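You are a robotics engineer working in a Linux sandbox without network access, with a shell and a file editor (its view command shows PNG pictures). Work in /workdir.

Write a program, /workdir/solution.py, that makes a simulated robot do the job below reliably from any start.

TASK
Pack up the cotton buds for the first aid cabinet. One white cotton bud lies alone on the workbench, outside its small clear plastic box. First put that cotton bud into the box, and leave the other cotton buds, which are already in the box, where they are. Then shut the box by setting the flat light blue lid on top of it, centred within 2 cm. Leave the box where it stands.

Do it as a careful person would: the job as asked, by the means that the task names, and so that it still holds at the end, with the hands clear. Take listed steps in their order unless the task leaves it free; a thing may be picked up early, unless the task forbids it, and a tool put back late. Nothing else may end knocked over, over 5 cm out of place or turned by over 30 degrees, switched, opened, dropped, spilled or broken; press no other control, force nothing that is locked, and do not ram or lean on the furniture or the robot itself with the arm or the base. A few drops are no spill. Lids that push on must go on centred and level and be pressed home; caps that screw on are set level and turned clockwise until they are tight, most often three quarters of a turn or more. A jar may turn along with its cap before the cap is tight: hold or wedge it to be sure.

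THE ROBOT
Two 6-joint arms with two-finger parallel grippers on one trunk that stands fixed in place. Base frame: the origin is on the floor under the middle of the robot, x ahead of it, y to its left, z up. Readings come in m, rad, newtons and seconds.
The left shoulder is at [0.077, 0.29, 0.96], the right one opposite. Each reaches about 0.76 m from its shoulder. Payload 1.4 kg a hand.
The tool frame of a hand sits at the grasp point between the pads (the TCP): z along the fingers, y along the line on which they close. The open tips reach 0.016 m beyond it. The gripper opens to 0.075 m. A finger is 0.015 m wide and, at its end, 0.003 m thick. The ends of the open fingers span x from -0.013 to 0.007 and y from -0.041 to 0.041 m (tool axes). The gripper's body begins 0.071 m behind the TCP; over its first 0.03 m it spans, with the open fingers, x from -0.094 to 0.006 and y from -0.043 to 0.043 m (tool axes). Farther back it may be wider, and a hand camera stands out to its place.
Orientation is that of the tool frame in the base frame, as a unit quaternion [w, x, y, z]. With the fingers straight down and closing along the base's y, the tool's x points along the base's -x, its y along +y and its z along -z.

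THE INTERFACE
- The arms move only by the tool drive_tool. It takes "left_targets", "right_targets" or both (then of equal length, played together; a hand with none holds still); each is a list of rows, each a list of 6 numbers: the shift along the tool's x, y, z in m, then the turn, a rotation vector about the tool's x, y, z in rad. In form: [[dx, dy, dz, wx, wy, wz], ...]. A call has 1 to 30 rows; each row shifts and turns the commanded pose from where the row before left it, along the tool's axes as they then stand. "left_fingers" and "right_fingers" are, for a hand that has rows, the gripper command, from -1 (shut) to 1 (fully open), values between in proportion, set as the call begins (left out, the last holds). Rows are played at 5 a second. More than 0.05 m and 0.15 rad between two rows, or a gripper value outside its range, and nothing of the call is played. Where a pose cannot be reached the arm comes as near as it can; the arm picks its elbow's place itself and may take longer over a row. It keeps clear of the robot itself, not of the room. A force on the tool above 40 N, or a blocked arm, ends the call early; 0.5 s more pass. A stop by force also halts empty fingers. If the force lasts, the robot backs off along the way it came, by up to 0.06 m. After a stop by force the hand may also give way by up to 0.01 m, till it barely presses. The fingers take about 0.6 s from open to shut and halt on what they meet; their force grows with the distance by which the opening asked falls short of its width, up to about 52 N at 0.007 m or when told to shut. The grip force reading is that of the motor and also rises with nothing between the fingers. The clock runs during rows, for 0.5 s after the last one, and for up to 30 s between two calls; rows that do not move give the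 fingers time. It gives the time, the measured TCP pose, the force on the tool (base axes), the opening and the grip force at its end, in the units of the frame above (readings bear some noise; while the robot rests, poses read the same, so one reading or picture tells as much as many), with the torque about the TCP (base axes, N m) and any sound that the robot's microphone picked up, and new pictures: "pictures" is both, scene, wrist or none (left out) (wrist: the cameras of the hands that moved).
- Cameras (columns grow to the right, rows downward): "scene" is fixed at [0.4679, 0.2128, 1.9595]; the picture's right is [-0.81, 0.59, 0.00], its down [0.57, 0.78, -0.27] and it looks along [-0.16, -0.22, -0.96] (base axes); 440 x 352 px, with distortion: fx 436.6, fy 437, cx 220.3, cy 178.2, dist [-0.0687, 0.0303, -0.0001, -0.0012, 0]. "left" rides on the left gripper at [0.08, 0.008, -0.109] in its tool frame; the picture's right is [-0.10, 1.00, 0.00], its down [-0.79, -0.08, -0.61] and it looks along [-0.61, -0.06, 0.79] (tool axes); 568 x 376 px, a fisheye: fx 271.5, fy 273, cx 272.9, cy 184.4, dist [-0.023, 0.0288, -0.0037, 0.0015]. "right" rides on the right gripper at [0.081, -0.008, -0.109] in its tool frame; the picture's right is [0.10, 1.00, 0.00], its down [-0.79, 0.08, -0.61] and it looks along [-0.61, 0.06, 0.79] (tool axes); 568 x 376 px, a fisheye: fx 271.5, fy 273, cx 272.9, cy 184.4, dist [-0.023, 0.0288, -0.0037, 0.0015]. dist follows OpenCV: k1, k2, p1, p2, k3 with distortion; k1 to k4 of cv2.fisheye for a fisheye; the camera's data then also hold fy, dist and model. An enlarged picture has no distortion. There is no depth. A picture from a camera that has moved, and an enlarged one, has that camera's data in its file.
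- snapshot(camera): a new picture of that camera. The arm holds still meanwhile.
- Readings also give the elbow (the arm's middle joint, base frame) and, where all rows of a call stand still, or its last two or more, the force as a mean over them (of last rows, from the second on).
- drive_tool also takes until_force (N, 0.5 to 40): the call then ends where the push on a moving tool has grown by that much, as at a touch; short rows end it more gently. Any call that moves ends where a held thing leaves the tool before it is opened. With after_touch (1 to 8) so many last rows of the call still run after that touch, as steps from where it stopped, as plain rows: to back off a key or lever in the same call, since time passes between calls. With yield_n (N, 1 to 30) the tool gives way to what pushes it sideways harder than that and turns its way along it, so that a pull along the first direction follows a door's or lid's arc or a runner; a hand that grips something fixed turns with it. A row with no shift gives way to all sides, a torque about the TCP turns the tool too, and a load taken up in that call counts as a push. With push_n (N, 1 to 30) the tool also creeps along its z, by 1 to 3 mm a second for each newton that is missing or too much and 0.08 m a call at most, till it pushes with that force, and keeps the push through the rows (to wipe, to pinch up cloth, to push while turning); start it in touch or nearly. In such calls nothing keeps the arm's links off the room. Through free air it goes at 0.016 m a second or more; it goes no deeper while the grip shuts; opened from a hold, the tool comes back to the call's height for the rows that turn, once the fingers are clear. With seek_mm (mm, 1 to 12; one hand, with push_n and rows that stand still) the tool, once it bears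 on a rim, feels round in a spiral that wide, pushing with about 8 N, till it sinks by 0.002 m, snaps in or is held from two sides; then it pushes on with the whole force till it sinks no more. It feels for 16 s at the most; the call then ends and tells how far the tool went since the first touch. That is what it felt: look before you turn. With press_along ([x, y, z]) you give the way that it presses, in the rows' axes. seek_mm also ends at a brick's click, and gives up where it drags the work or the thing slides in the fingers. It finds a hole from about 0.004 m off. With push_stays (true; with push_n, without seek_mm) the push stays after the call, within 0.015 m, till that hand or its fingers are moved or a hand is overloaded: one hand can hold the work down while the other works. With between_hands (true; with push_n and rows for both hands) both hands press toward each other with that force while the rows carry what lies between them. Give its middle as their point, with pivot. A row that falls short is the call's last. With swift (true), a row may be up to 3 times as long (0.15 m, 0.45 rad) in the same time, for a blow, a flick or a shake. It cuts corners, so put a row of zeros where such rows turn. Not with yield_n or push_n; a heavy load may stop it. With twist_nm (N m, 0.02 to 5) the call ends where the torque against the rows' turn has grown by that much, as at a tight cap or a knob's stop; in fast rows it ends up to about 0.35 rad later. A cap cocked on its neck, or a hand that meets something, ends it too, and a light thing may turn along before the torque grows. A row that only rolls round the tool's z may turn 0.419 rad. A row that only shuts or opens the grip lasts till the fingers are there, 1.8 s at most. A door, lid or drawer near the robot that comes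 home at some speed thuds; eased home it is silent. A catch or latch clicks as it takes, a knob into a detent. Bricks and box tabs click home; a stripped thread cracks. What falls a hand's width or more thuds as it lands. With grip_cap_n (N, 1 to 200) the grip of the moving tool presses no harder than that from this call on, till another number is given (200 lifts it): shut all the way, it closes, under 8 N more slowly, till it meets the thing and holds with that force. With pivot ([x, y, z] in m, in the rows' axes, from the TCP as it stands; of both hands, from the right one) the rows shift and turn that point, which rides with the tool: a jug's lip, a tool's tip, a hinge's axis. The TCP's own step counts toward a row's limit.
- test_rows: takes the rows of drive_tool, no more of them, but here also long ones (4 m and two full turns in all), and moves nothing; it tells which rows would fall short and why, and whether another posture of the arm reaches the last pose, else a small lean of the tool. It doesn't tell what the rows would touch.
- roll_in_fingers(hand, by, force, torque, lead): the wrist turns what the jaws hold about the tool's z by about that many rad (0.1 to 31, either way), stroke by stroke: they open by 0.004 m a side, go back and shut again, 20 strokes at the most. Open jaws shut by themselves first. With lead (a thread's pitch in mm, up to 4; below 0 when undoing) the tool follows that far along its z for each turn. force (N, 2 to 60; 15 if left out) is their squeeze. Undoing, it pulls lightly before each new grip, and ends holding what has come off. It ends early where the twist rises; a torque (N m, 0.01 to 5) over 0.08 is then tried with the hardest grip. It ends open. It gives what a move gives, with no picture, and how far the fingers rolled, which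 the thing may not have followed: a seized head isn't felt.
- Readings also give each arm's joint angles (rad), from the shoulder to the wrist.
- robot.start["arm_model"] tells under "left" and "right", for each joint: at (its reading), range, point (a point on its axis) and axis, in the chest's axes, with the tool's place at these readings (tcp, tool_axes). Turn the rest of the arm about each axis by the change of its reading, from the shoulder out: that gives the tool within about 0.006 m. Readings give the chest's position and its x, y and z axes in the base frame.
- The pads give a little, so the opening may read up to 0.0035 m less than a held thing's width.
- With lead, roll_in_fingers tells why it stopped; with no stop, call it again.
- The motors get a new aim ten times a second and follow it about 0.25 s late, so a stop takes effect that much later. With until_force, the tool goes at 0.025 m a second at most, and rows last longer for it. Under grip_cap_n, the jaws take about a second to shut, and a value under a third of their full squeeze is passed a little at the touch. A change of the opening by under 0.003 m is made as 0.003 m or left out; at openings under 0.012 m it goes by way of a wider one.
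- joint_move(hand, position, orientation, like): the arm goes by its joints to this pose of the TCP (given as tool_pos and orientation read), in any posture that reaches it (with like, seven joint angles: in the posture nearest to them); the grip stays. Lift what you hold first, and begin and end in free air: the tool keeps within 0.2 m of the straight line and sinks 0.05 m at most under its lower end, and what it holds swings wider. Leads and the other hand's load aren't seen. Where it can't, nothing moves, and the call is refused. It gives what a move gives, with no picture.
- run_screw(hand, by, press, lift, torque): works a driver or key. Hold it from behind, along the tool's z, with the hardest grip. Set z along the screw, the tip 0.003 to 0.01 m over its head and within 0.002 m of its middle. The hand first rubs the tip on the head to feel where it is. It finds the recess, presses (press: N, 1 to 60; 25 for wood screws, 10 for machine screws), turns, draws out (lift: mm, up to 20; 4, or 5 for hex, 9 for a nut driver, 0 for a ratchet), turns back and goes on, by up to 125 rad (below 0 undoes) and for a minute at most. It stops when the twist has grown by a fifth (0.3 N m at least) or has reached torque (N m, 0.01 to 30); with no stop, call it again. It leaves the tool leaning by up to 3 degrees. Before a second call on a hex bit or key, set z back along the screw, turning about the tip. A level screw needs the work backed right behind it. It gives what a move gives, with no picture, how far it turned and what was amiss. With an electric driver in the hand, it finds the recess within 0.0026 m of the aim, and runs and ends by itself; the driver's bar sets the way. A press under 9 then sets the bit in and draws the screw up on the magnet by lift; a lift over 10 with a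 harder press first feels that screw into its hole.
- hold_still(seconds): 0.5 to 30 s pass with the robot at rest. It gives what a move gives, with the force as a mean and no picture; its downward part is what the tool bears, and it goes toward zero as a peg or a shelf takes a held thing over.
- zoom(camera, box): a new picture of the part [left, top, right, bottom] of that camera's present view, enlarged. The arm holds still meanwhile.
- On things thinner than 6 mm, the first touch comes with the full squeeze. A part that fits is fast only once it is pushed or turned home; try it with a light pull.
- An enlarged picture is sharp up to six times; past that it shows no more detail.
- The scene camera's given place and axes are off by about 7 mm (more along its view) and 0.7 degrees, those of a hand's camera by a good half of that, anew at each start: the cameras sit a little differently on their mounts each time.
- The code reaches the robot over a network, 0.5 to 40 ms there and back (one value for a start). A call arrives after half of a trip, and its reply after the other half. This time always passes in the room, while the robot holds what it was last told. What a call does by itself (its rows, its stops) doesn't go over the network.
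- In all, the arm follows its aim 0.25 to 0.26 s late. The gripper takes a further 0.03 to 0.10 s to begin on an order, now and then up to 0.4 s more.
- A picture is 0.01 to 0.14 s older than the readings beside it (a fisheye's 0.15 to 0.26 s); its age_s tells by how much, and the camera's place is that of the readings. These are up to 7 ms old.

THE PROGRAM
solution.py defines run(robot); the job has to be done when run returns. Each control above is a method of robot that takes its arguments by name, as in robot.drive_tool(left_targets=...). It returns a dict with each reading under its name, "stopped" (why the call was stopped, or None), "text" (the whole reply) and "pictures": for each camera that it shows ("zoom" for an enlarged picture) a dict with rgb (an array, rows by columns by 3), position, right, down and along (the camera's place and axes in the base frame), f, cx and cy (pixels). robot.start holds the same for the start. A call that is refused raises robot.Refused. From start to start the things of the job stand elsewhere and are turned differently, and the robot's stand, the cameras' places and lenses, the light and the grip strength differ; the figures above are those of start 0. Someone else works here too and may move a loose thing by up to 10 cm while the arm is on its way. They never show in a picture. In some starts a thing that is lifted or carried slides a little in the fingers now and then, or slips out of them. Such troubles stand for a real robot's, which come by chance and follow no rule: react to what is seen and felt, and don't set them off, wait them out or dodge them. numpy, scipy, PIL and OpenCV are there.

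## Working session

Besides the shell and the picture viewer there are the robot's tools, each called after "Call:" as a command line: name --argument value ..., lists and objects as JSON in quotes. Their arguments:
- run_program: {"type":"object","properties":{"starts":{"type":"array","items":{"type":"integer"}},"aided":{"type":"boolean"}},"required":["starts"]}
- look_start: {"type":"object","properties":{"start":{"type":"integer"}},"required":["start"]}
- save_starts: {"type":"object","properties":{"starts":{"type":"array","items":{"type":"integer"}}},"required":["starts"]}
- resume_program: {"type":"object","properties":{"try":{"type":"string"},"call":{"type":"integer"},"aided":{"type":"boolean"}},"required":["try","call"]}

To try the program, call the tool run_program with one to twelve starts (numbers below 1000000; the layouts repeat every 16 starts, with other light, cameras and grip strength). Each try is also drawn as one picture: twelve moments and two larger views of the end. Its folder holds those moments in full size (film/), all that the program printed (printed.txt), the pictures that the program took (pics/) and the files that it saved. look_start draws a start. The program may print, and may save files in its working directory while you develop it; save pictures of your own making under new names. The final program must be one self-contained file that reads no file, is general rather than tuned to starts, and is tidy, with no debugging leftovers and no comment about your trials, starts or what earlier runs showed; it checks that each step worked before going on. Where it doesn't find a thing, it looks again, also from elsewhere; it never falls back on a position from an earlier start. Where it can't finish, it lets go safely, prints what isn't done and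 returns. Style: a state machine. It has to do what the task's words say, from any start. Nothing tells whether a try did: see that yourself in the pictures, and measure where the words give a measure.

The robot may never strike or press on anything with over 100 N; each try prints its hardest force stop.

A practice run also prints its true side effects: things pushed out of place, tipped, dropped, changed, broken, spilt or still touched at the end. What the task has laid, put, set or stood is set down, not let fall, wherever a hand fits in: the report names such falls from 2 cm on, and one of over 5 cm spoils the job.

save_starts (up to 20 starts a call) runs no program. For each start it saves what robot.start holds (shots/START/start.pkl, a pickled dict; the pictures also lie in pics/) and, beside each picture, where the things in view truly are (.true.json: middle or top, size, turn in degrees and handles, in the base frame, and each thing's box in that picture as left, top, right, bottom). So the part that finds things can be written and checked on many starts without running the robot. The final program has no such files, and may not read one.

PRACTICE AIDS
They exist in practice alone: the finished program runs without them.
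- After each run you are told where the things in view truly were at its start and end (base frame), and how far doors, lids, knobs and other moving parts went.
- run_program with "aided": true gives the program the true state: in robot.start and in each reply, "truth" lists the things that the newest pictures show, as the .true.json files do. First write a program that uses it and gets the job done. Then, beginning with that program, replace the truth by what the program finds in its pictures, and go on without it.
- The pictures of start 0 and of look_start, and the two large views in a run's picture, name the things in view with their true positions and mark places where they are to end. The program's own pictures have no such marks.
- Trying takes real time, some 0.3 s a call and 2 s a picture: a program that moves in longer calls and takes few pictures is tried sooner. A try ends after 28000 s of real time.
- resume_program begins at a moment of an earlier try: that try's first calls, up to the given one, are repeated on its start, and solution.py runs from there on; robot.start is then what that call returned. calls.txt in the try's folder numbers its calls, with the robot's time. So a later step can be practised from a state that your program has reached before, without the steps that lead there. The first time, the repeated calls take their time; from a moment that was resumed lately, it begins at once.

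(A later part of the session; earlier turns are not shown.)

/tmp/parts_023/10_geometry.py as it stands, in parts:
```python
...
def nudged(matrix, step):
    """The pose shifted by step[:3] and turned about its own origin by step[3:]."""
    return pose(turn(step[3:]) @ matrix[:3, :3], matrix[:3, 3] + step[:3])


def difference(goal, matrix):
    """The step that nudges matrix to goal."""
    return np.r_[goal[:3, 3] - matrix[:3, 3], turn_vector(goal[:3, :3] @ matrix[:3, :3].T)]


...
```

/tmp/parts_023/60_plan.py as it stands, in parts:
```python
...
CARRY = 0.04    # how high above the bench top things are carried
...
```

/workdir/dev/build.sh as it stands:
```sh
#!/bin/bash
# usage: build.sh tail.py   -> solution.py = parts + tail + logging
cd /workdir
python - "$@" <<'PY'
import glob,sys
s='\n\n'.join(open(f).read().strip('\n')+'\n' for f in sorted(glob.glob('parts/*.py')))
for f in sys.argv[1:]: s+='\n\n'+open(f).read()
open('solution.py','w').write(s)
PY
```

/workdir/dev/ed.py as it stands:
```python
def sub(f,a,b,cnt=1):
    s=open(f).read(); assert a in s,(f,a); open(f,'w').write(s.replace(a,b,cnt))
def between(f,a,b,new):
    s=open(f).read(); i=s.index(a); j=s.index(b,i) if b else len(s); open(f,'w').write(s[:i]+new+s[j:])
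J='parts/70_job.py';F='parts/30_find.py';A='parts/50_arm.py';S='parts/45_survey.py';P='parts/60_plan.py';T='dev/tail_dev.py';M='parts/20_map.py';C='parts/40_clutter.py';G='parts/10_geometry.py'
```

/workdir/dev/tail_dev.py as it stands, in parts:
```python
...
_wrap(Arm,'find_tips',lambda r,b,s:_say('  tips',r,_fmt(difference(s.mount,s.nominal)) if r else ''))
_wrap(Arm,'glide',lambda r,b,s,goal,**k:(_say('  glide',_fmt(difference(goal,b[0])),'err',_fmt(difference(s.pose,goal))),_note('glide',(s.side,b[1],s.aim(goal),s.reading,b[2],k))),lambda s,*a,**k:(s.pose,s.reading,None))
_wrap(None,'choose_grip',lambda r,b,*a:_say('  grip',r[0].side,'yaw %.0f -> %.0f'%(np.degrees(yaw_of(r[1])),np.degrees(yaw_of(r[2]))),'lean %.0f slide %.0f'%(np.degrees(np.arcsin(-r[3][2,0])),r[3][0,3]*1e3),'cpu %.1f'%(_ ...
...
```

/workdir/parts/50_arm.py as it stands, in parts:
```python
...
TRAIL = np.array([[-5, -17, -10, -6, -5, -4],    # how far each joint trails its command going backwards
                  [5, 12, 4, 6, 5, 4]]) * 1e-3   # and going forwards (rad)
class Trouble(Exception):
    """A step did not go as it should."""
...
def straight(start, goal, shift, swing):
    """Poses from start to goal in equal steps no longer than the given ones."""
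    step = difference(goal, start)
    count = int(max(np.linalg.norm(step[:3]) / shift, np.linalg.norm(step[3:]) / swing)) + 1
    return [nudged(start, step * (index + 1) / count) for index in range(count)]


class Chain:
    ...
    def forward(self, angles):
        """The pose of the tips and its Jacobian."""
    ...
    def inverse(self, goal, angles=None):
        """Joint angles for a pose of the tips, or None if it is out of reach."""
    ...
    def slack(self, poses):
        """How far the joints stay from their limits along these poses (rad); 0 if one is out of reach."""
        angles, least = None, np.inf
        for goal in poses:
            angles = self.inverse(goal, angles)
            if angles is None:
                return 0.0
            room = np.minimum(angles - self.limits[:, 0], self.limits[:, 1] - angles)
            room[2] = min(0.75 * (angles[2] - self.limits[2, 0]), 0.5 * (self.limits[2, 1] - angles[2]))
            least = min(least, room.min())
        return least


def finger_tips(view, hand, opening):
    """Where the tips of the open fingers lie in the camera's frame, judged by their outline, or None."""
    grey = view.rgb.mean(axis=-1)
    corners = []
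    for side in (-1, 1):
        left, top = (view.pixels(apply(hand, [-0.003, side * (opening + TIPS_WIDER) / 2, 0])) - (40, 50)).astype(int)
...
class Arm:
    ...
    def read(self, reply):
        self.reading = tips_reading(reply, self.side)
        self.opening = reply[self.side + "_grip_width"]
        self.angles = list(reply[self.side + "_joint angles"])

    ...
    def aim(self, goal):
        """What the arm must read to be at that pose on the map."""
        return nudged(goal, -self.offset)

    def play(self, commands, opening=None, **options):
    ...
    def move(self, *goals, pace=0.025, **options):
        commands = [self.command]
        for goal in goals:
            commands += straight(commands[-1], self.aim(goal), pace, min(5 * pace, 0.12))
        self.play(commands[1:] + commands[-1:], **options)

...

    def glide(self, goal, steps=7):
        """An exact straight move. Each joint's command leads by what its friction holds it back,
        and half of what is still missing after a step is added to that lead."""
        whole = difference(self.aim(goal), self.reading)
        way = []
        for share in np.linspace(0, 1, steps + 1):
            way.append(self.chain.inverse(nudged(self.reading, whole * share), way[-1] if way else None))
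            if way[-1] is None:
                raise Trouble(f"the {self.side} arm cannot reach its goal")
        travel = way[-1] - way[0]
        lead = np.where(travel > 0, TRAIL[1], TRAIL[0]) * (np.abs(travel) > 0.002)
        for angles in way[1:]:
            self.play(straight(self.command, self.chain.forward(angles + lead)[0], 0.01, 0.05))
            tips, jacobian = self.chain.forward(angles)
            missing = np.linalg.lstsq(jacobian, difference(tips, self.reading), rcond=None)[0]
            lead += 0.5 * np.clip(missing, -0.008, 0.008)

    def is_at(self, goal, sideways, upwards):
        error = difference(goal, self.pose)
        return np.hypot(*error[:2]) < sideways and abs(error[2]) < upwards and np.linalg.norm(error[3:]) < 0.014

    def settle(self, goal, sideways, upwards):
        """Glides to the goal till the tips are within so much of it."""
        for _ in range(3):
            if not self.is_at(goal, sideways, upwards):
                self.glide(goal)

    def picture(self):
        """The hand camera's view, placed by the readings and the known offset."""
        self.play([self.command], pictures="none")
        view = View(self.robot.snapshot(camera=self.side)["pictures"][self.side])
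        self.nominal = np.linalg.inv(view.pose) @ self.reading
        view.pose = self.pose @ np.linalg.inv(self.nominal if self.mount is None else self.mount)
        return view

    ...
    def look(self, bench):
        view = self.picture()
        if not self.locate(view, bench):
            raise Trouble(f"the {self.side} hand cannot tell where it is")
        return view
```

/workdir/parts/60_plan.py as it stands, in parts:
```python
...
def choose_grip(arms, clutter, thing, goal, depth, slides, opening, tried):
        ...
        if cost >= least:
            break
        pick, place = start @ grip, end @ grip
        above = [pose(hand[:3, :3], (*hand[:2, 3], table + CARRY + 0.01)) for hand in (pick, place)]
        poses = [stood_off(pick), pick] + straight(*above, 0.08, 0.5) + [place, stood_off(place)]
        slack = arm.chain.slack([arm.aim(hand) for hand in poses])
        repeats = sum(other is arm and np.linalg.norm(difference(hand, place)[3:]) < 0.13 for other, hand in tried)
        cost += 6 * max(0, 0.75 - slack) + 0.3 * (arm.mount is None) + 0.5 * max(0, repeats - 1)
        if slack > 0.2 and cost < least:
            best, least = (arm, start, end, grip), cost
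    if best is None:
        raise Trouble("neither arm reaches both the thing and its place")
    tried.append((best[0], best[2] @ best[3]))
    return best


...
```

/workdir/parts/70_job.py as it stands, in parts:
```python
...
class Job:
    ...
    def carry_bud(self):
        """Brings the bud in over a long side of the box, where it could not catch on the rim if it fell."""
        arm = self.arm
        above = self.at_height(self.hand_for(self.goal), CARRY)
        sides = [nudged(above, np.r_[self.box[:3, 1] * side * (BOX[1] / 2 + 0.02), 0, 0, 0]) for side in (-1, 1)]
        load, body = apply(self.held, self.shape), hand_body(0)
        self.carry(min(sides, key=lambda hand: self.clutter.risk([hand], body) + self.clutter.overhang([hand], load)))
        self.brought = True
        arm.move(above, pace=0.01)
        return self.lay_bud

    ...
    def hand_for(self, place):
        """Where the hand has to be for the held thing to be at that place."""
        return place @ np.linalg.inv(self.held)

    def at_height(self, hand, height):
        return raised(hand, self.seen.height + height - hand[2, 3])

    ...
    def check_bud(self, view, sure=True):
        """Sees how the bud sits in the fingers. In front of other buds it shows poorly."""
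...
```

```bash
cd /workdir; python - <<'EOF'
exec(open('dev/ed.py').read())
between(A,'    def glide(','    def is_at(','''    def glide(self, goal, steps=7):
        """An exact straight move. Each joint's command leads by what its friction holds it back,
        and half of what is still missing after a step is added to the steps that follow."""
        whole = difference(self.aim(goal), self.reading)
        way = []
        for share in np.linspace(0, 1, steps + 1):
            way.append(self.chain.inverse(nudged(self.reading, whole * share), way[-1] if way else None))
            if way[-1] is None:
                raise Trouble(f"the {self.side} arm cannot reach its goal")
        travel = way[-1] - way[0]
        lead, extra = np.where(travel > 0, TRAIL[1], TRAIL[0]) * (np.abs(travel) > 0.002), np.zeros(6)
        for angles in way[1:]:
            self.play(straight(self.command, nudged(self.chain.forward(angles + lead)[0], extra), 0.01, 0.05))
            extra += 0.5 * difference(self.chain.forward(angles)[0], self.reading)
            extra[:3] = np.clip(extra[:3], -0.006, 0.006)

''')
between(A,'''        for _ in range(3):
            if not self.is_at''','    def picture(','''        for steps in (7, 4, 4, 4, 4):
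            if not self.is_at(goal, sideways, upwards):
                self.glide(goal, steps)

''')
sub(P,'''        if slack > 0.2 and cost < least:
            best, least = (arm, start, end, grip), cost
''','''        if slack > 0.2:
            cost += 4 * arm.chain.stretch(arm.aim(place))
            if cost < least:
                best, least = (arm, start, end, grip), cost
''')
sub(A,'''        return least

''','''        return least

    def stretch(self, goal):
        """How much too straight the elbow is at that pose for fine moves (rad)."""
        angles = self.inverse(goal)
        return np.inf if angles is None else max(0.0, 1.2 - angles[2])

''')
sub(J,'''        self.brought = True
        arm.move(above, pace=0.01)
''','''        self.check_bud(arm.look(self.seen.bench), sure=False)
        self.brought = True
        arm.move(self.at_height(self.hand_for(self.goal), CARRY), pace=0.01)
''')
sub(T,"lambda r,b,s,goal,**k:","lambda r,b,s,goal,*a,**k:")
EOF
dev/build.sh dev/tail_dev.py; python -c "import solution"; python dev/sv.py 026_start1016 100 200 '  h |TROUBLE|==|lid ' | cut -c1-220 | head -20
```

```text
[122 122s] == survey 
TRUE  box [430, -120, 791] y-90 t0;  lid [535, 54, 784] y0 t0
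[127 129s] lid [518.7 59.1 782.8 -0. 0. -0.1] d [-1.2 0.1 -7.3 -0. 0. -0.1] [1. 1. 1. 1.] 
[135 129s] == look_around 
[139 136s] h 0.7 lid [518.7 59.1 782.8 -0. 0. -0.1] box [413.1 -114.7 775.7 0. 0. 89.8 ] row 42.7 boxed [15.1, 8.9, -9.2, -15.3, -21.5, 21.1, 2.4, -3.2] loose [] 
[139 136s] == decide 
[139 136s] == pick_lid 
[144 146s] lid [518.4 59.2 783.2 -0.1 -0.3 -0.2] d [-0.3 0.1 0.4 -0.1 -0.3 -0.1] [1. 1. 1. 1.] 
[147 158s] lid [518.4 59.2 783.2 -0.1 -0.3 -0.2] d [0. 0. 0. 0. 0. 0.] [0. 0. 0. 0.] 
[147 158s] TROUBLE the lid is not where it should be 
[147 158s] == recover 
[147 158s] == survey 
TRUE  box [430, -120, 791] y-90 t0;  lid [463, 68, 784] y0 t0
[152 172s] lid [446.3 73.9 781.1 -0. -0. -0.3] d [-2.7 -0.0 -9.0 -0. -0. -0.3] [1. 1. 1. 1.] 
[160 172s] == look_around 
[164 179s] h 0.7 lid [446.3 73.9 781.1 -0. -0. -0.3] box [413.1 -115.1 775.7 0. 0. 89.8 ] row 42.6 boxed [15.1, 8.9, -9.2, -15.3, -21.5, 2.4, 21.1, -3.3] loose [] 
[164 179s] == decide 
[164 179s] == pick_lid 
[169 191s] lid [446.4 73.8 783.1 -0.0 -0.3 -0.4] d [0.1 -0.1 2.0 -0.0 -0.3 -0.0] [1. 1. 1. 1.] 
[172 202s] lid [446.6 73.8 783.0 -0.1 -0.1 -0.6] d [0.1 0.0 -0.0 -0.1 0.2 -0.1] [1. 1. 1. 1.] 
```

Call:
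run_program --starts '[1021,3009,3010,3012,3013,3014,3015,3019]' --aided true

```text
start 1021: the program ran to its end; ended at 231 s after 247 calls; force stops 0; side effects: none; picture: runs/027_start1021/film.png
truly, at the start (base frame, m): cotton bud middle [0.42, 0.1, 0.782], turned -60.0 degrees; cotton bud box middle [0.43, -0.12, 0.791], turned -90.0 degrees; cotton bud box lid middle [0.523, 0.099, 0.784], turned 0.0 degrees; cotton bud middle [0.409, -0.12, 0.784], turned -90.0 degrees; cotton bud middle [0.415, -0.122, 0.784], turned -90.0 degrees; cotton bud middle [0.421, -0.118, 0.784], turned -90.0 degrees; wax applicator middle [0.49, 0.17, 0.807], turned -90.0 degrees; cotton bud middle [0.433, -0.121, 0.784], turned -90.0 degrees; cotton bud middle [0.439, -0.118, 0.784], turned -90.0 degrees; cotton bud middle [0.445, -0.122, 0.784], turned -90.0 degrees; cotton bud middle [0.451, -0.119, 0.784], turned -90.0 degrees; bandage roll middle [0.54, -0.135, 0.805]; bandage roll middle [0.53, -0.06, 0.805]; wax tin middle [0.52, 0.3, 0.797], turned -90.0 degrees; box of gauze pads middle [0.65, 0.11, 0.832], turned -96.0 degrees; lid middle [0.65, -0.08, 0.87], turned -90.0 degrees
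truly, at the end (base frame, m): cotton bud middle [0.427, -0.121, 0.784], turned -90.0 degrees; cotton bud box middle [0.431, -0.124, 0.791], turned -90.0 degrees; cotton bud box lid middle [0.432, -0.125, 0.8], turned -90.0 degrees; spare shelf middle [0.43, 0.63, 0.789], turned -89.0 degrees; wax tin middle [0.52, 0.3, 0.797], turned -90.0 degrees; wax applicator middle [0.49, 0.17, 0.807], turned -90.0 degrees; cotton bud middle [0.41, -0.124, 0.784], turned -90.0 degrees; cotton bud middle [0.422, -0.122, 0.784], turned -90.0 degrees; cotton bud middle [0.44, -0.123, 0.784], turned -90.0 degrees
Done: the cotton bud is in the box and the lid is on.

start 3009: the program ran to its end; ended at 178 s after 205 calls; force stops 0; side effects: none; picture: runs/027_start3009/film.png
truly, at the start (base frame, m): cotton bud middle [0.37, 0.1, 0.782], turned -60.0 degrees; cotton bud box middle [0.38, -0.12, 0.791], turned -90.0 degrees; cotton bud box lid middle [0.493, 0.019, 0.784], turned 0.0 degrees; cotton bud middle [0.359, -0.12, 0.784], turned -90.0 degrees; cotton bud middle [0.365, -0.122, 0.784], turned -90.0 degrees; cotton bud middle [0.371, -0.118, 0.784], turned -90.0 degrees; cotton bud middle [0.383, -0.121, 0.784], turned -90.0 degrees; cotton bud middle [0.389, -0.118, 0.784], turned -90.0 degrees; cotton bud middle [0.395, -0.122, 0.784], turned -90.0 degrees; cotton bud middle [0.401, -0.119, 0.784], turned -90.0 degrees; bandage roll middle [0.49, -0.135, 0.805]; bandage roll middle [0.48, -0.06, 0.805]; spare shelf middle [0.38, 0.63, 0.789], turned -89.0 degrees; wax tin middle [0.47, 0.3, 0.797], turned -90.0 degrees; lid middle [0.6, -0.08, 0.87], turned -90.0 degrees; pill bottle middle [0.6, -0.08, 0.828], turned -90.0 degrees
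truly, at the end (base frame, m): cotton bud middle [0.375, -0.122, 0.784], turned -89.0 degrees; cotton bud box middle [0.378, -0.123, 0.791], turned -90.0 degrees; cotton bud box lid middle [0.379, -0.124, 0.8], turned -90.0 degrees; spare shelf middle [0.38, 0.63, 0.789], turned -89.0 degrees; wax tin middle [0.47, 0.3, 0.797], turned -90.0 degrees; hinge middle [0.602, 0.526, 0.783], turned -80.0 degrees; wax applicator middle [0.44, 0.17, 0.807], turned -90.0 degrees; brass screw middle [0.608, 0.42, 0.786], turned -42.0 degrees; brass screw middle [0.607, 0.391, 0.786], turned 67.0 degrees; brass screw middle [0.601, 0.364, 0.786], turned 176.0 degrees; screw tin middle [0.62, 0.39, 0.79], turned -98.0 degrees; cotton bud middle [0.357, -0.124, 0.784], turned -90.0 degrees; cotton bud middle [0.363, -0.125, 0.784], turned -90.0 degrees; hinge middle [0.6, 0.616, 0.783], turned -90.0 degrees; cotton bud middle [0.369, -0.121, 0.784], turned -90.0 degrees; cotton bud middle [0.381, -0.124, 0.784], turned -90.0 degrees
Done: the cotton bud is in the box and the lid is on.

start 3010: the program ran to its end; ended at 184 s after 200 calls; force stops 0; side effects: none; picture: runs/027_start3010/film.png
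truly, at the start (base frame, m): cotton bud middle [0.42, 0.1, 0.782], turned -60.0 degrees; cotton bud box middle [0.43, -0.12, 0.791], turned -90.0 degrees; cotton bud box lid middle [0.566, 0.04, 0.784], turned 0.0 degrees; cotton bud middle [0.409, -0.12, 0.784], turned -90.0 degrees; cotton bud middle [0.415, -0.122, 0.784], turned -90.0 degrees; cotton bud middle [0.421, -0.118, 0.784], turned -90.0 degrees; cotton bud middle [0.433, -0.121, 0.784], turned -90.0 degrees; cotton bud middle [0.439, -0.118, 0.784], turned -90.0 degrees; cotton bud middle [0.445, -0.122, 0.784], turned -90.0 degrees; wax applicator middle [0.49, 0.17, 0.807], turned -90.0 degrees; cotton bud middle [0.451, -0.119, 0.784], turned -90.0 degrees; bandage roll middle [0.54, -0.135, 0.805]; bandage roll middle [0.53, -0.06, 0.805]; wax tin middle [0.52, 0.3, 0.797], turned -90.0 degrees; box of gauze pads middle [0.65, 0.11, 0.832], turned -96.0 degrees; lid middle [0.65, -0.08, 0.87], turned -90.0 degrees
truly, at the end (base frame, m): cotton bud middle [0.424, -0.119, 0.784], turned -90.0 degrees; cotton bud box middle [0.429, -0.122, 0.791], turned -90.0 degrees; cotton bud box lid middle [0.429, -0.122, 0.8], turned -90.0 degrees; spare shelf middle [0.43, 0.63, 0.789], turned -89.0 degrees; wax tin middle [0.52, 0.3, 0.797], turned -90.0 degrees; wax applicator middle [0.49, 0.17, 0.807], turned -90.0 degrees; cotton bud middle [0.408, -0.122, 0.784], turned -90.0 degrees; cotton bud middle [0.414, -0.124, 0.784], turned -90.0 degrees; cotton bud middle [0.419, -0.12, 0.784], turned -90.0 degrees; cotton bud middle [0.432, -0.123, 0.784], turned -90.0 degrees; cotton bud middle [0.444, -0.124, 0.784], turned -90.0 degrees; cotton bud middle [0.438, -0.121, 0.784], turned -90.0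 degrees; cotton bud middle [0.45, -0.121, 0.784], turned -90.0 degrees
Done: the cotton bud is in the box and the lid is on.

start 3012: the program ran to its end; ended at 172 s after 201 calls; force stops 0; side effects: none; picture: runs/027_start3012/film.png
truly, at the start (base frame, m): cotton bud middle [0.42, 0.15, 0.782], turned -60.0 degrees; cotton bud box middle [0.43, -0.07, 0.791], turned -90.0 degrees; cotton bud box lid middle [0.515, 0.057, 0.784], turned 0.0 degrees; cotton bud middle [0.409, -0.07, 0.784], turned -90.0 degrees; cotton bud middle [0.415, -0.072, 0.784], turned -90.0 degrees; cotton bud middle [0.421, -0.068, 0.784], turned -90.0 degrees; wax applicator middle [0.49, 0.22, 0.807], turned -90.0 degrees; cotton bud middle [0.433, -0.071, 0.784], turned -90.0 degrees; cotton bud middle [0.439, -0.068, 0.784], turned -90.0 degrees; cotton bud middle [0.445, -0.072, 0.784], turned -90.0 degrees; cotton bud middle [0.451, -0.069, 0.784], turned -90.0 degrees; bandage roll middle [0.53, -0.01, 0.805]; bandage roll middle [0.54, -0.085, 0.805]; wax tin middle [0.52, 0.35, 0.797], turned -90.0 degrees; box of gauze pads middle [0.65, 0.16, 0.832], turned -96.0 degrees; lid middle [0.65, -0.03, 0.87], turned -90.0 degrees
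truly, at the end (base frame, m): cotton bud middle [0.426, -0.073, 0.784], turned -90.0 degrees; cotton bud box middle [0.429, -0.072, 0.791], turned -89.0 degrees; cotton bud box lid middle [0.429, -0.072, 0.8], turned -89.0 degrees; spare shelf middle [0.43, 0.68, 0.789], turned -89.0 degrees; wax tin middle [0.52, 0.35, 0.797], turned -90.0 degrees; wax applicator middle [0.49, 0.22, 0.807], turned -90.0 degrees
Done: the cotton bud is in the box and the lid is on.

start 3013: the program ran to its end; ended at 182 s after 221 calls; force stops 0; side effects: none; picture: runs/027_start3013/film.png
truly, at the start (base frame, m): cotton bud middle [0.42, 0.15, 0.782], turned -60.0 degrees; cotton bud box middle [0.43, -0.07, 0.791], turned -90.0 degrees; cotton bud box lid middle [0.455, 0.05, 0.784], turned 0.0 degrees; cotton bud middle [0.409, -0.07, 0.784], turned -90.0 degrees; cotton bud middle [0.415, -0.072, 0.784], turned -90.0 degrees; cotton bud middle [0.421, -0.068, 0.784], turned -90.0 degrees; cotton bud middle [0.433, -0.071, 0.784], turned -90.0 degrees; cotton bud middle [0.439, -0.068, 0.784], turned -90.0 degrees; cotton bud middle [0.445, -0.072, 0.784], turned -90.0 degrees; cotton bud middle [0.451, -0.069, 0.784], turned -90.0 degrees; bandage roll middle [0.54, -0.085, 0.805]; bandage roll middle [0.53, -0.01, 0.805]; spare shelf middle [0.43, 0.68, 0.789], turned -89.0 degrees; lid middle [0.65, -0.03, 0.87], turned -90.0 degrees; wax tin middle [0.52, 0.35, 0.797], turned -90.0 degrees; pill bottle middle [0.65, -0.03, 0.828], turned -90.0 degrees
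truly, at the end (base frame, m): cotton bud middle [0.424, -0.065, 0.784], turned -90.0 degrees; cotton bud box middle [0.427, -0.066, 0.791], turned -90.0 degrees; cotton bud box lid middle [0.428, -0.065, 0.8], turned 90.0 degrees; spare shelf middle [0.43, 0.68, 0.789], turned -89.0 degrees; wax tin middle [0.52, 0.35, 0.797], turned -90.0 degrees; wax applicator middle [0.49, 0.22, 0.807], turned -90.0 degrees
Done: the cotton bud is in the box and the lid is on.

start 3014: the program ran to its end; ended at 530 s after 582 calls; force stops 0; side effects: none; picture: runs/027_start3014/film.png
truly, at the start (base frame, m): cotton bud middle [0.42, 0.1, 0.782], turned -60.0 degrees; cotton bud box middle [0.43, -0.12, 0.791], turned -90.0 degrees; cotton bud box lid middle [0.537, 0.06, 0.784], turned 0.0 degrees; cotton bud middle [0.409, -0.12, 0.784], turned -90.0 degrees; cotton bud middle [0.415, -0.122, 0.784], turned -90.0 degrees; cotton bud middle [0.421, -0.118, 0.784], turned -90.0 degrees; cotton bud middle [0.433, -0.121, 0.784], turned -90.0 degrees; cotton bud middle [0.439, -0.118, 0.784], turned -90.0 degrees; cotton bud middle [0.445, -0.122, 0.784], turned -90.0 degrees; cotton bud middle [0.451, -0.119, 0.784], turned -90.0 degrees; bandage roll middle [0.54, -0.135, 0.805]; bandage roll middle [0.53, -0.06, 0.805]; spare shelf middle [0.43, 0.63, 0.789], turned -89.0 degrees; wax tin middle [0.52, 0.3, 0.797], turned -90.0 degrees; lid middle [0.65, -0.08, 0.87], turned -90.0 degrees; pill bottle middle [0.65, -0.08, 0.828], turned -90.0 degrees
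truly, at the end (base frame, m): cotton bud middle [0.439, -0.134, 0.784], turned -90.0 degrees; cotton bud box middle [0.441, -0.134, 0.791], turned -90.0 degrees; cotton bud box lid middle [0.441, -0.135, 0.8], turned -90.0 degrees; spare shelf middle [0.43, 0.63, 0.789], turned -89.0 degrees; wax tin middle [0.52, 0.3, 0.797], turned -90.0 degrees; wax applicator middle [0.49, 0.17, 0.807], turned -90.0 degrees; cotton bud middle [0.42, -0.134, 0.784], turned -90.0 degrees; cotton bud middle [0.426, -0.135, 0.784], turned -90.0 degrees; cotton bud middle [0.432, -0.132, 0.784], turned -90.0 degrees; cotton bud middle [0.444, -0.135, 0.784], turned -90.0 degrees; hinge middle [0.652, 0.526, 0.783], turned -80.0 degrees
Trouble: the lid is not where it should be
Trouble: the lid is not in the fingers
Trouble: the lid is not in the fingers
Trouble: the lid does not go down over the box
Trouble: the lid is not in the fingers
Trouble: the lid is not in the fingers
Done: the cotton bud is in the box and the lid is on.

start 3015: the program ran to its end; ended at 213 s after 262 calls; force stops 0; side effects: none; picture: runs/027_start3015/film.png
truly, at the start (base frame, m): cotton bud middle [0.37, 0.1, 0.782], turned -60.0 degrees; cotton bud box middle [0.38, -0.12, 0.791], turned -90.0 degrees; cotton bud box lid middle [0.453, -0.001, 0.784], turned 0.0 degrees; cotton bud middle [0.359, -0.12, 0.784], turned -90.0 degrees; cotton bud middle [0.365, -0.122, 0.784], turned -90.0 degrees; cotton bud middle [0.371, -0.118, 0.784], turned -90.0 degrees; cotton bud middle [0.383, -0.121, 0.784], turned -90.0 degrees; cotton bud middle [0.389, -0.118, 0.784], turned -90.0 degrees; cotton bud middle [0.395, -0.122, 0.784], turned -90.0 degrees; cotton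 bud middle [0.401, -0.119, 0.784], turned -90.0 degrees; wax applicator middle [0.44, 0.17, 0.807], turned -90.0 degrees; bandage roll middle [0.49, -0.135, 0.805]; bandage roll middle [0.48, -0.06, 0.805]; wax tin middle [0.47, 0.3, 0.797], turned -90.0 degrees; box of gauze pads middle [0.6, 0.11, 0.832], turned -96.0 degrees; lid middle [0.6, -0.08, 0.87], turned -90.0 degrees
truly, at the end (base frame, m): cotton bud middle [0.373, -0.124, 0.784], turned -91.0 degrees; cotton bud box middle [0.377, -0.125, 0.791], turned -90.0 degrees; cotton bud box lid middle [0.377, -0.125, 0.8], turned -90.0 degrees; spare shelf middle [0.38, 0.63, 0.789], turned -89.0 degrees; wax tin middle [0.47, 0.3, 0.797], turned -90.0 degrees; wax applicator middle [0.44, 0.17, 0.807], turned -90.0 degrees; hinge middle [0.602, 0.526, 0.783], turned -80.0 degrees; brass screw middle [0.608, 0.42, 0.786], turned -42.0 degrees; brass screw middle [0.607, 0.391, 0.786], turned 67.0 degrees; brass screw middle [0.601, 0.364, 0.786], turned 176.0 degrees; screw tin middle [0.62, 0.39, 0.79], turned -98.0 degrees; hinge middle [0.6, 0.616, 0.783], turned -90.0 degrees; cotton bud middle [0.356, -0.125, 0.784], turned -90.0 degrees; cotton bud middle [0.362, -0.127, 0.784], turned -90.0 degrees; brass screw middle [0.637, 0.417, 0.786], turned -76.0 degrees; brass screw middle [0.636, 0.386, 0.786], turned 33.0 degrees
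Done: the cotton bud is in the box and the lid is on.

start 3019: the program ran to its end; ended at 344 s after 317 calls; force stops 0; side effects: aid bandage roll was pushed out of place; picture: runs/027_start3019/film.png
truly, at the start (base frame, m): cotton bud middle [0.42, 0.1, 0.782], turned -60.0 degrees; cotton bud box middle [0.43, -0.12, 0.791], turned -90.0 degrees; cotton bud box lid middle [0.56, -0.001, 0.784], turned 0.0 degrees; cotton bud middle [0.409, -0.12, 0.784], turned -90.0 degrees; cotton bud middle [0.415, -0.122, 0.784], turned -90.0 degrees; cotton bud middle [0.421, -0.118, 0.784], turned -90.0 degrees; cotton bud middle [0.433, -0.121, 0.784], turned -90.0 degrees; cotton bud middle [0.439, -0.118, 0.784], turned -90.0 degrees; cotton bud middle [0.445, -0.122, 0.784], turned -90.0 degrees; cotton bud middle [0.451, -0.119, 0.784], turned -90.0 degrees; bandage roll middle [0.53, -0.06, 0.805]; bandage roll middle [0.54, -0.135, 0.805]; spare shelf middle [0.43, 0.63, 0.789], turned -89.0 degrees; lid middle [0.65, -0.08, 0.87], turned -90.0 degrees; wax tin middle [0.52, 0.3, 0.797], turned -90.0 degrees; pill bottle middle [0.65, -0.08, 0.828], turned -90.0 degrees
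truly, at the end (base frame, m): cotton bud middle [0.426, -0.115, 0.784], turned -89.0 degrees; cotton bud box middle [0.428, -0.119, 0.791], turned -90.0 degrees; cotton bud box lid middle [0.428, -0.119, 0.8], turned 90.0 degrees; spare shelf middle [0.43, 0.63, 0.789], turned -89.0 degrees; wax tin middle [0.52, 0.3, 0.797], turned -90.0 degrees; wax applicator middle [0.49, 0.17, 0.807], turned -90.0 degrees; cotton bud middle [0.407, -0.119, 0.784], turned -90.0 degrees; cotton bud middle [0.413, -0.121, 0.784], turned -90.0 degrees
Trouble: the right arm cannot reach its goal
Trouble: the right arm stopped short: stopped in row 7 (right hand): the held thing left the tool; the commanded pose is now the measured one
Trouble: the right arm stopped short: out of reach
Trouble: the right arm stopped short: out of reach
Trouble: the right arm stopped short: out of reach
Trouble: the box is no longer where it was
Done: the cotton bud is in the box and the lid is on.
```

```bash
cd /workdir; python dev/sum.py 027 | grep -v draws | cut -c1-330; python dev/sv.py 027_start3019 0 400 'TROUBLE|== [^ds]|STOP|SOUND|  grip|  way' | cut -c1-220 | sed -n 6,60p
```

```text
027_start3012 201 171s S pb lb S pl c h d lo r S end | look>=0.70 lidmin 0.30 box []
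     grip left yaw -60 -> -90 lean 25 slide 0 | grip left yaw -0 -> -90 lean 35 slide -32 | glides 18 med err [0.6 0.6 0.7]
027_start3010 200 183s S pb lb S pl c h d lo r S end | look>=0.64 lidmin 0.90 box []
     grip left yaw -60 -> -90 lean 35 slide 0 | grip left yaw -0 -> -90 lean 35 slide -8 | glides 16 med err [0.4 0.3 1. ]
027_start3009 205 178s S LA pb lb S LA pl c h d lo r S end | look>=0.71 lidmin 0.87 box []
     grip left yaw -60 -> -90 lean 25 slide 0 | grip left yaw 0 -> -90 lean 35 slide 0 | glides 16 med err [0.5 0.3 0.9]
027_start3013 221 182s S LA pb lb S LA pl c h d lo r S end | look>=0.74 lidmin 0.83 box []
     grip left yaw -60 -> -90 lean 30 slide 0 | grip right yaw 0 -> 90 lean 30 slide 0 | glides 17 med err [0.4 0.6 0.9]
027_start3015 262 213s S pb lb S pl c h d lo AGAIN h d lo r S end | look>=0.49 lidmin 0.83 box []
     grip left yaw -60 -> -90 lean 25 slide 0 | grip left yaw 0 -> -90 lean 30 slide -32 | glides 24 med err [0.5 0.4 0.6]
027_start1021 247 231s S pb lb S LA pl c h d lo r S end | look>=0.64 lidmin 0.23 box []
     grip left yaw -60 -> -90 lean 35 slide 0 | grip left yaw -0 -> -90 lean 35 slide 24 | glides 23 med err [0.5 0.5 0.6]
027_start3019 317 344s S pb lb S pl REC REC S REC S REC S REC S pl c REC S pl c h d lo r S end | look>=0.37 lidmin 0.00 box []
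     grip left yaw -60 -> -90 lean 35 slide 0 | grip right yaw -0 -> 90 lean 35 slide 32 | grip right yaw -3 -> 90 lean 35 slide 16 | grip right yaw -4 -> 90 lean 35 slide -16 | glides 29 med err [0.6 0.5 1.5]
     [142 160s] TROUBLE the right arm cannot reach its goal
     [143 166s] STOPPED stopped in row 7 (right hand): the held thing left the tool; the commanded pose is now the measured one
     [143 166s] TROUBLE the right arm stopped short: stopped in row 7 (right hand): the held thing left the tool; the commanded pose is now the measured one
     [144 167s] STOPPED None
     [144 167s] TROUBLE the right arm stopped short: out of reach
     [145 168s] STOPPED None
     [145 168s] TROUBLE the right arm stopped short: out of reach
     [146 169s] STOPPED None
     [146 169s] TROUBLE the right arm stopped short: out of reach
     [198 222s] TROUBLE the box is no longer where it was
027_start3014 582 530s S pb lb S pl REC S pl REC S pl REC S pl c h d lo AGAIN h d lo AGAIN REC S pl REC S pl REC S pl c h d lo r S end | look>=0.68 lidmin 0.00 box []
     grip left yaw -60 -> -90 lean 35 slide 0 | grip left yaw -0 -> -90 lean 35 slide -16 | grip right yaw 11 -> 90 lean 30 slide -24 | grip right yaw 11 -> 90 lean 35 slide -16 | grip left yaw 11 -> -90 lean 30 slide -32 | grip right yaw 11 -> 90 lean 25 slide -32 | grip right yaw 11 -> 90 lean 35 slide -16 | grip left yaw 11 -
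     [112 102s] TROUBLE the lid is not where it should be
     [170 158s] TROUBLE the lid is not in the fingers
     [216 205s] TROUBLE the lid is not in the fingers
     [372 332s] TROUBLE the lid does not go down over the box
     [432 394s] TROUBLE the lid is not in the fingers
     [470 434s] TROUBLE the lid is not in the fingers
[45 51s] way [0. 50. 0. 0. 0. 0.] 
[49 67s] == lay_bud 
[88 105s] way [0. 0. 0. 0. 0. 0.] 
TRUE  box [430, -120, 791] y-90 t0;  lid [560, -1, 784] y0 t0
[100 110s] == pick_lid 
[100 110s] grip right yaw -0 -> 90 lean 35 slide 32 cpu 0.9 
[100 110s] way [100. 100. 0. 0. 0. 0.] 
[142 160s] TROUBLE the right arm cannot reach its goal 
[142 160s] == recover 
[143 166s] STOPPED stopped in row 7 (right hand): the held thing left the tool; the commanded pose is now the measured one 
[143 166s] TROUBLE the right arm stopped short: stopped in row 7 (right hand): the held thing left the tool; the commanded pose is now the measured one 
[143 166s] == recover 
[144 167s] STOPPED None 
[144 167s] TROUBLE the right arm stopped short: out of reach 
[144 167s] == recover 
[145 168s] STOPPED None 
[145 168s] TROUBLE the right arm stopped short: out of reach 
[145 168s] == recover 
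[146 169s] STOPPED None 
[146 169s] TROUBLE the right arm stopped short: out of reach 
[146 169s] == recover 
[147 171s] way [-50. 100. 50. 0. 0. 0.] 
TRUE  box [430, -120, 791] y-90 t0;  lid [568, -2, 784] y-3 t0
[159 175s] == pick_lid 
[159 175s] grip right yaw -3 -> 90 lean 35 slide 16 cpu 1.3 
[159 175s] way [100. 100. 50. 0. 0. 0.] 
[195 215s] == carry_lid 
[195 215s] way [0. 100. 0. -0.1 0.1 -46.5] 
[198 222s] TROUBLE the box is no longer where it was 
[198 222s] == recover 
[199 224s] way [0. 100. 50. 0.3 -1.8 -46.5] 
[218 246s] way [100. 100. 0. 0. 0. 0.] 
TRUE  box [430, -120, 791] y-90 t0;  lid [567, -2, 784] y-3 t0
[230 250s] == pick_lid 
[230 250s] grip right yaw -4 -> 90 lean 35 slide -16 cpu 1.0 
[230 250s] way [50. 100. 50. 0. 0. 0.] 
[262 287s] == carry_lid 
[262 287s] way [-100. 50. 0. 0. 0. 0.] 
[265 292s] == hook_lid 
[292 316s] == lower_lid 
[301 323s] == release_lid 
[306 340s] way [0. 0. 0. 0. 0. 0.] 
TRUE  box [428, -119, 791] y-90 t0;  lid [428, -119, 800] y90 t0
[317 344s] == report 
```

View /workdir/runs/027_start3019/film.png

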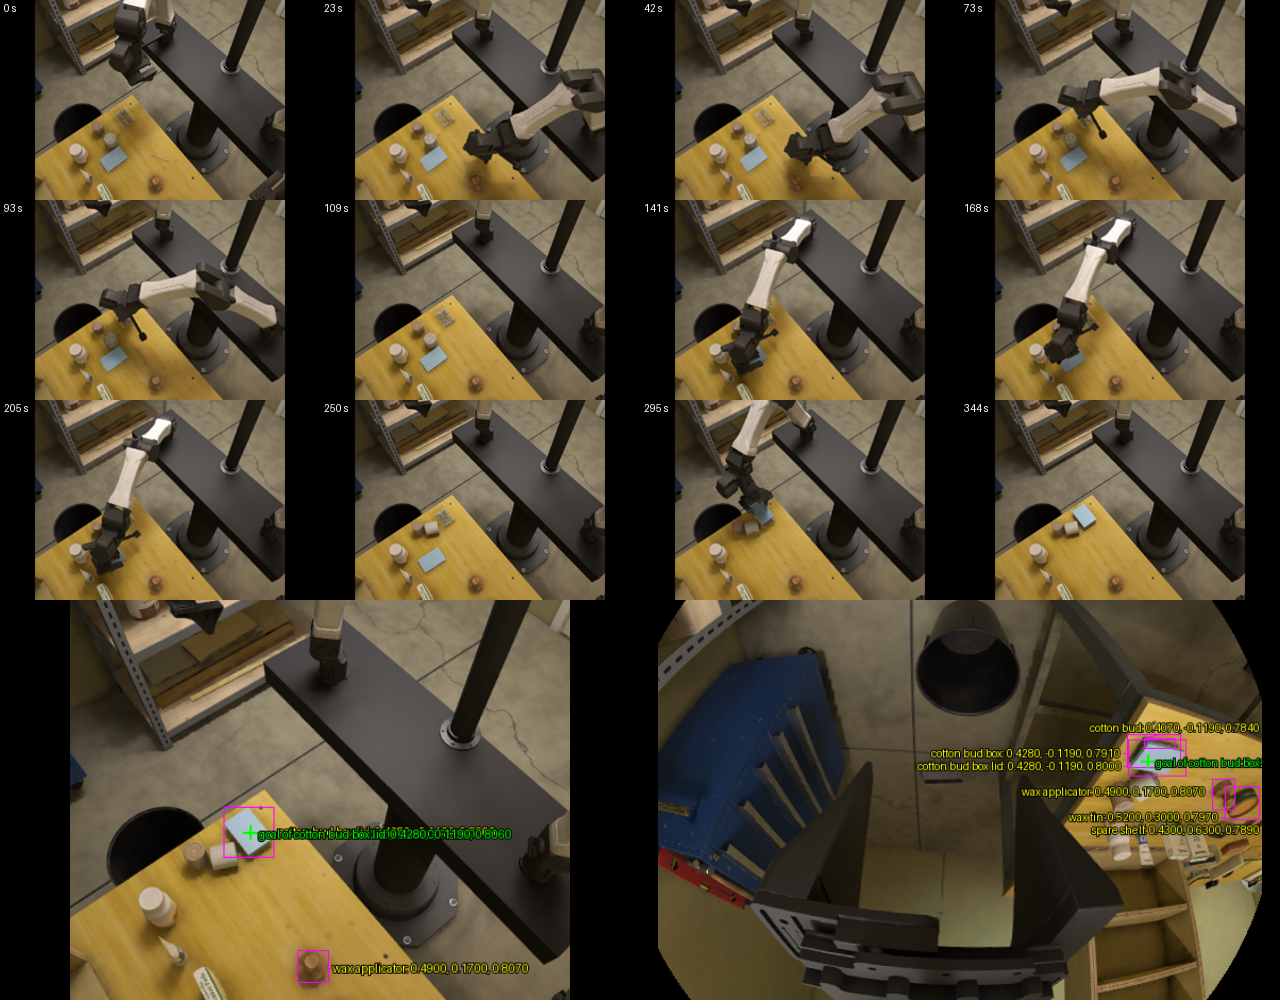

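```bash
cd /workdir; awk '/^\[(1[0-9][0-9]|2[01][0-9]) /' runs/027_start3019/out.txt | sed -E 's/ +/ /g; s/\[ /[/g' | grep -v "lid-goal\|== \|STOPP" | cut -c1-150 | head -64; cat parts/40_clutter.py
```

```text
[100 110s] rim [0. -0.2 0.34] [428.3 -128.38 90.14]
[100 110s] h 0.7764816876605181 lid [559.04 -9.42 783.62 0. 0. -0.2 ] box [428.3 -128.38 776.48 0. 0. 90.14] row 42.2 boxed [21.3, 15.2, 9.2, 2.6, -2.
[100 110s] grip right yaw -0 -> 90 lean 35 slide 32 cpu 0.9
[100 110s] way [100. 100. 0. 0. 0. 0.]
[104 119s] tips True [-1.19 3.18 -2.9 0. 0. -0. ]
[106 120s] look 0.67 off [-4.75 -3.41 -0.14 1.2 -2.16 -2.42] d [-4.75 -3.41 -0.14 1.2 -2.16 -2.42] z 86.7 w 0.0749
[106 120s] lid [559.08 -9.82 783.81 -0.04 -0.07 -0.17] d [0.04 -0.4 0.2 -0.04 -0.07 0.03] [0.93 0. 0.87 1. ]
[109 126s] look 0.69 off [-2.43 0.72 5.93 1.55 -3.14 -2.43] d [2.32 4.13 6.08 0.35 -0.98 -0.01] z 23.8 w 0.0749
[109 126s] lid [558.84 -9.35 784. -0.17 0.03 -0.33] d [-0.24 0.47 0.18 -0.13 0.1 -0.16] [1. 1. 1. 1.]
[116 138s] glide [1.02 -2.86 -9.45 0.02 0.1 0.02] err [0.54 -0.13 2.56 0.37 -0.32 -0.12]
[123 144s] glide [-0.54 0.13 -14.56 -0.37 0.32 0.12] err [1.71 0.63 5.95 0.19 -0.21 0.06]
[127 147s] glide [-1.71 -0.63 -5.95 -0.19 0.21 -0.06] err [3.41 2.3 7.06 0.44 -0.58 0.02]
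[131 150s] glide [-3.41 -2.3 -7.06 -0.44 0.58 -0.02] err [1.14 0.47 8.86 0.37 -0.32 -0.12]
[135 153s] glide [-1.14 -0.47 -8.86 -0.37 0.32 0.12] err [0.71 0.62 6.35 0.12 -0.21 0.27]
[139 156s] glide [-0.71 -0.62 -6.35 -0.12 0.21 -0.27] err [1.28 1.47 6.56 0.33 -0.47 -0.02]
[142 160s] look 0.73 off [-6.31 -2.83 -0.94 1.13 -2.16 -2.46] d [-3.88 -3.54 -6.87 -0.41 0.98 -0.03] z 1.3 w 0.0593
[142 160s] lid [554.59 -9.26 784.33 0.38 -1.98 0.14] d [-0.37 0.43 6.55 1. -3. 0.64] [0.27 0.93 0.83 0.97]
[142 160s] TROUBLE the right arm cannot reach its goal
[143 166s] TROUBLE the right arm stopped short: stopped in row 7 (right hand): the held thing left the tool; the commanded pose is now the measured on
[144 167s] TROUBLE the right arm stopped short: out of reach
[145 168s] TROUBLE the right arm stopped short: out of reach
[146 169s] TROUBLE the right arm stopped short: out of reach
[147 171s] way [-50. 100. 50. 0. 0. 0.]
[151 175s] lid [567.04 -10.67 783.68 0. -0. 176.82] d [-0.35 -2.81 -7.2 0. 0. -0. ] [1. 1. 1. 1.]
[159 175s] rim [0. -0.2 0.34] [428.3 -128.41 90.13]
[159 175s] h 0.7764816876605181 lid [567.04 -10.67 783.68 0. -0. 176.82] box [428.3 -128.41 776.48 0. 0. 90.13] row 42.2 boxed [21.3, 15.2, 9.2, 2.6, 
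[159 175s] grip right yaw -3 -> 90 lean 35 slide 16 cpu 1.3
[159 175s] way [100. 100. 50. 0. 0. 0.]
[162 186s] look 0.66 off [-4.69 -3.82 -1.34 1.07 -2.3 -2.51] d [1.62 -0.99 -0.4 -0.06 -0.15 -0.05] z 81.5 w 0.0749
[162 186s] lid [567.24 -10.65 783.55 -0.26 -0.29 -3.21] d [0.2 0.02 -0.13 -0.26 -0.28 -0.03] [1. 0.7 1. 1. ]
[165 191s] look 0.74 off [-6.8 -2.26 -1.12 0.98 -2.15 -2.38] d [-2.11 1.56 0.21 -0.09 0.15 0.12] z 31.8 w 0.0749
[165 191s] lid [567.08 -10.8 783.76 -0.08 -0.08 -3.33] d [-0.16 -0.15 0.22 0.18 0.2 -0.12] [1. 1. 1. 1.]
[172 196s] glide [5.03 -0.91 -17.71 0.43 -0.35 -0.2 ] err [-1.83 -0.74 -4.69 -0.21 0.34 -0.09]
[176 199s] glide [1.83 0.74 4.69 0.21 -0.34 0.09] err [0.27 0.49 1.52 -0.09 -0.03 -0.16]
[183 204s] glide [-0.27 -0.49 -13.52 0.09 0.03 0.16] err [1.07 1.32 7.13 0.33 -0.41 -0.02]
[187 207s] glide [-1.07 -1.32 -7.13 -0.33 0.41 0.02] err [0.14 0.45 -0.69 0.1 0.07 0.02]
[190 211s] look 0.76 off [-5.86 -2.15 -1.13 1.08 -2.17 -2.31] d [0.94 0.11 -0.01 0.09 -0.02 0.07] z 1.5 w 0.0593
[190 211s] lid [566.68 -10.15 783.96 0. 0.23 -2.93] d [-1.16 0.1 0.31 0. 0.33 0.33] [0.87 1. 0.73 1. ]
[193 214s] glide [0. 0. 38.48 0. 0. 0. ] err [1.57 2.26 -2.17 0.17 -0.26 0.18]
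[195 215s] look 0.77 off [-7.04 -4.89 -1.42 1.06 -1.75 -2.43] d [-1.18 -2.74 -0.29 -0.02 0.42 -0.12] z 36.6 w 0.0593
[195 215s] lid [566.97 -10.95 819.14 -0. 0.41 -2.9 ] d [-0.02 0.03 0.01 -0.05 0.02 -0. ] [0.93 1. 0.77 0.97]
[195 215s] way [0. 100. 0. -0.16 0.16 -46.51]
[198 222s] look 0.70 off [-4.46 -6.27 -3.29 -1.36 -0.79 -1.93] d [2.58 -1.38 -1.87 -2.42 0.96 0.5 ] z 34.2 w 0.0593
[198 222s] lid [428.5 -123.63 815.04 1.15 1.77 90.69] d [-0.11 6.05 -2.46 2.61 0.55 0.5 ] [0.93 0.97 0.4 1. ]
[198 222s] REL lid me [0.2 4.78 34.96] true [0. -2. 35.] bias [0.2 6.78 -0.04] tilt 2 box [0.43, -0.12, 0.791] -90.0 0
[198 222s] stands False
[198 222s] TROUBLE the box is no longer where it was
[199 224s] way [0. 100. 50. 0.31 -1.8 -46.57]
[202 230s] look 0.71 off [-5.82 -2.32 -0.55 1.11 -1.79 -2.25] d [-1.36 3.95 2.74 2.47 -1. -0.32] z 49.6 w 0.0593
[209 236s] glide [5.05 -3.63 -36.23 -2.35 1.05 0.57] err [0.88 -0.63 0.49 -0.1 0.01 0.06]
[216 241s] glide [-0.88 0.63 -12.49 0.1 -0.01 -0.06] err [0.45 -0.26 1.2 0.14 -0.26 0.02]
[218 246s] way [100. 100. 0. 0. 0. 0.]
# ---------------------------------------------------------------- keeping clear of other things

VOXEL = 0.003
TALLEST = 0.12


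class Clutter:
    """The room that other things may take up: whatever hides the wood from the scene camera."""

    def __init__(self, bench, box, lid):
        self.points = level_grid((*MIDDLE, bench.height), REACH, VOXEL)
        wood = cv2.morphologyEx(bench.wood.astype(np.uint8), cv2.MORPH_OPEN, disc(2))
        labels, _ = ndimage.label(wood)
        wood = (labels == np.bincount(labels.ravel(), wood.ravel()).argmax()).astype(np.uint8)
        top = cv2.fillConvexPoly(np.zeros_like(wood), cv2.convexHull(cv2.findNonZero(wood)), 1)
        box_block = None if box is None else apply(box, np.vstack([SQUARE * BOX, SQUARE * BOX + (0, 0, BOX[2])]))
        for block in (box_block, None if lid is None else apply(lid, LID_BLOCK)):
            if block is not None:
                cv2.fillConvexPoly(wood, cv2.convexHull(np.int32(np.round(bench.pixels(block)))), 1)
        hidden = cv2.morphologyEx(1 - wood, cv2.MORPH_OPEN, disc(4))
        self.top = sample(cv2.erode(top, disc(8)), bench.pixels(self.points)) > 0
        solid = [self.top]
        for level in np.arange(0, TALLEST, VOXEL):
            solid.append(solid[-1] & (sample(hidden, bench.pixels(self.points + (0, 0, level))) > 0))
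        solid = np.stack(solid[1:] + 10 * [np.zeros_like(self.top)], axis=-1)
        if box is not None:
            solid[inset(self.points, box, BOX) > 0, :int(BOX[2] / VOXEL) + 1] = True
        self.gaps = ndimage.distance_transform_edt(~solid) * VOXEL

    def cells(self, points):
        return np.moveaxis((points - self.points[0, 0]) / VOXEL, -1, 0)

    def risk(self, poses, body):
        """How closely a body comes to things in these poses. Nearness low down counts most, being surest."""
        cells = self.cells(np.array([apply(place, body) for place in poses]))
        gaps = ndimage.map_coordinates(self.gaps, cells, order=1, cval=1.0, mode="nearest")
        return (np.exp(-gaps / 0.005 - np.maximum(cells[2], 0) * VOXEL / 0.06)).sum(axis=1).mean()

    def overhang(self, poses, body):
        """The share of a body that is not above the bench top in these poses."""
        cells = self.cells(np.array([apply(place, body) for place in poses]))
        return 1 - ndimage.map_coordinates(self.top.astype(float), cells[:2], order=0).mean()


def hand_body(opening):
    """Points on the fingers, the gripper and its camera, in the frame of the tips."""
    points = []
    for back in (0, 0.008, 0.016, 0.025, 0.035, 0.045, 0.057, 0.07):
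        outer = opening / 2 + np.interp(back, (0, 0.02, 0.07), (0.003, 0.006, 0.028))
        xs = np.linspace(-0.011 - 1.3 * back, 0.115 * back, 3 + int(back / 0.012))
        points += itertools.product(xs, (-outer, outer), [-back])
    points += itertools.product(np.linspace(-0.1, 0, 5), np.linspace(-0.06, 0.06, 5), [-0.085])
    points += itertools.product((0.055, 0.095), (-0.03, 0, 0.03), (-0.14, -0.11))
    return np.array(points)
```

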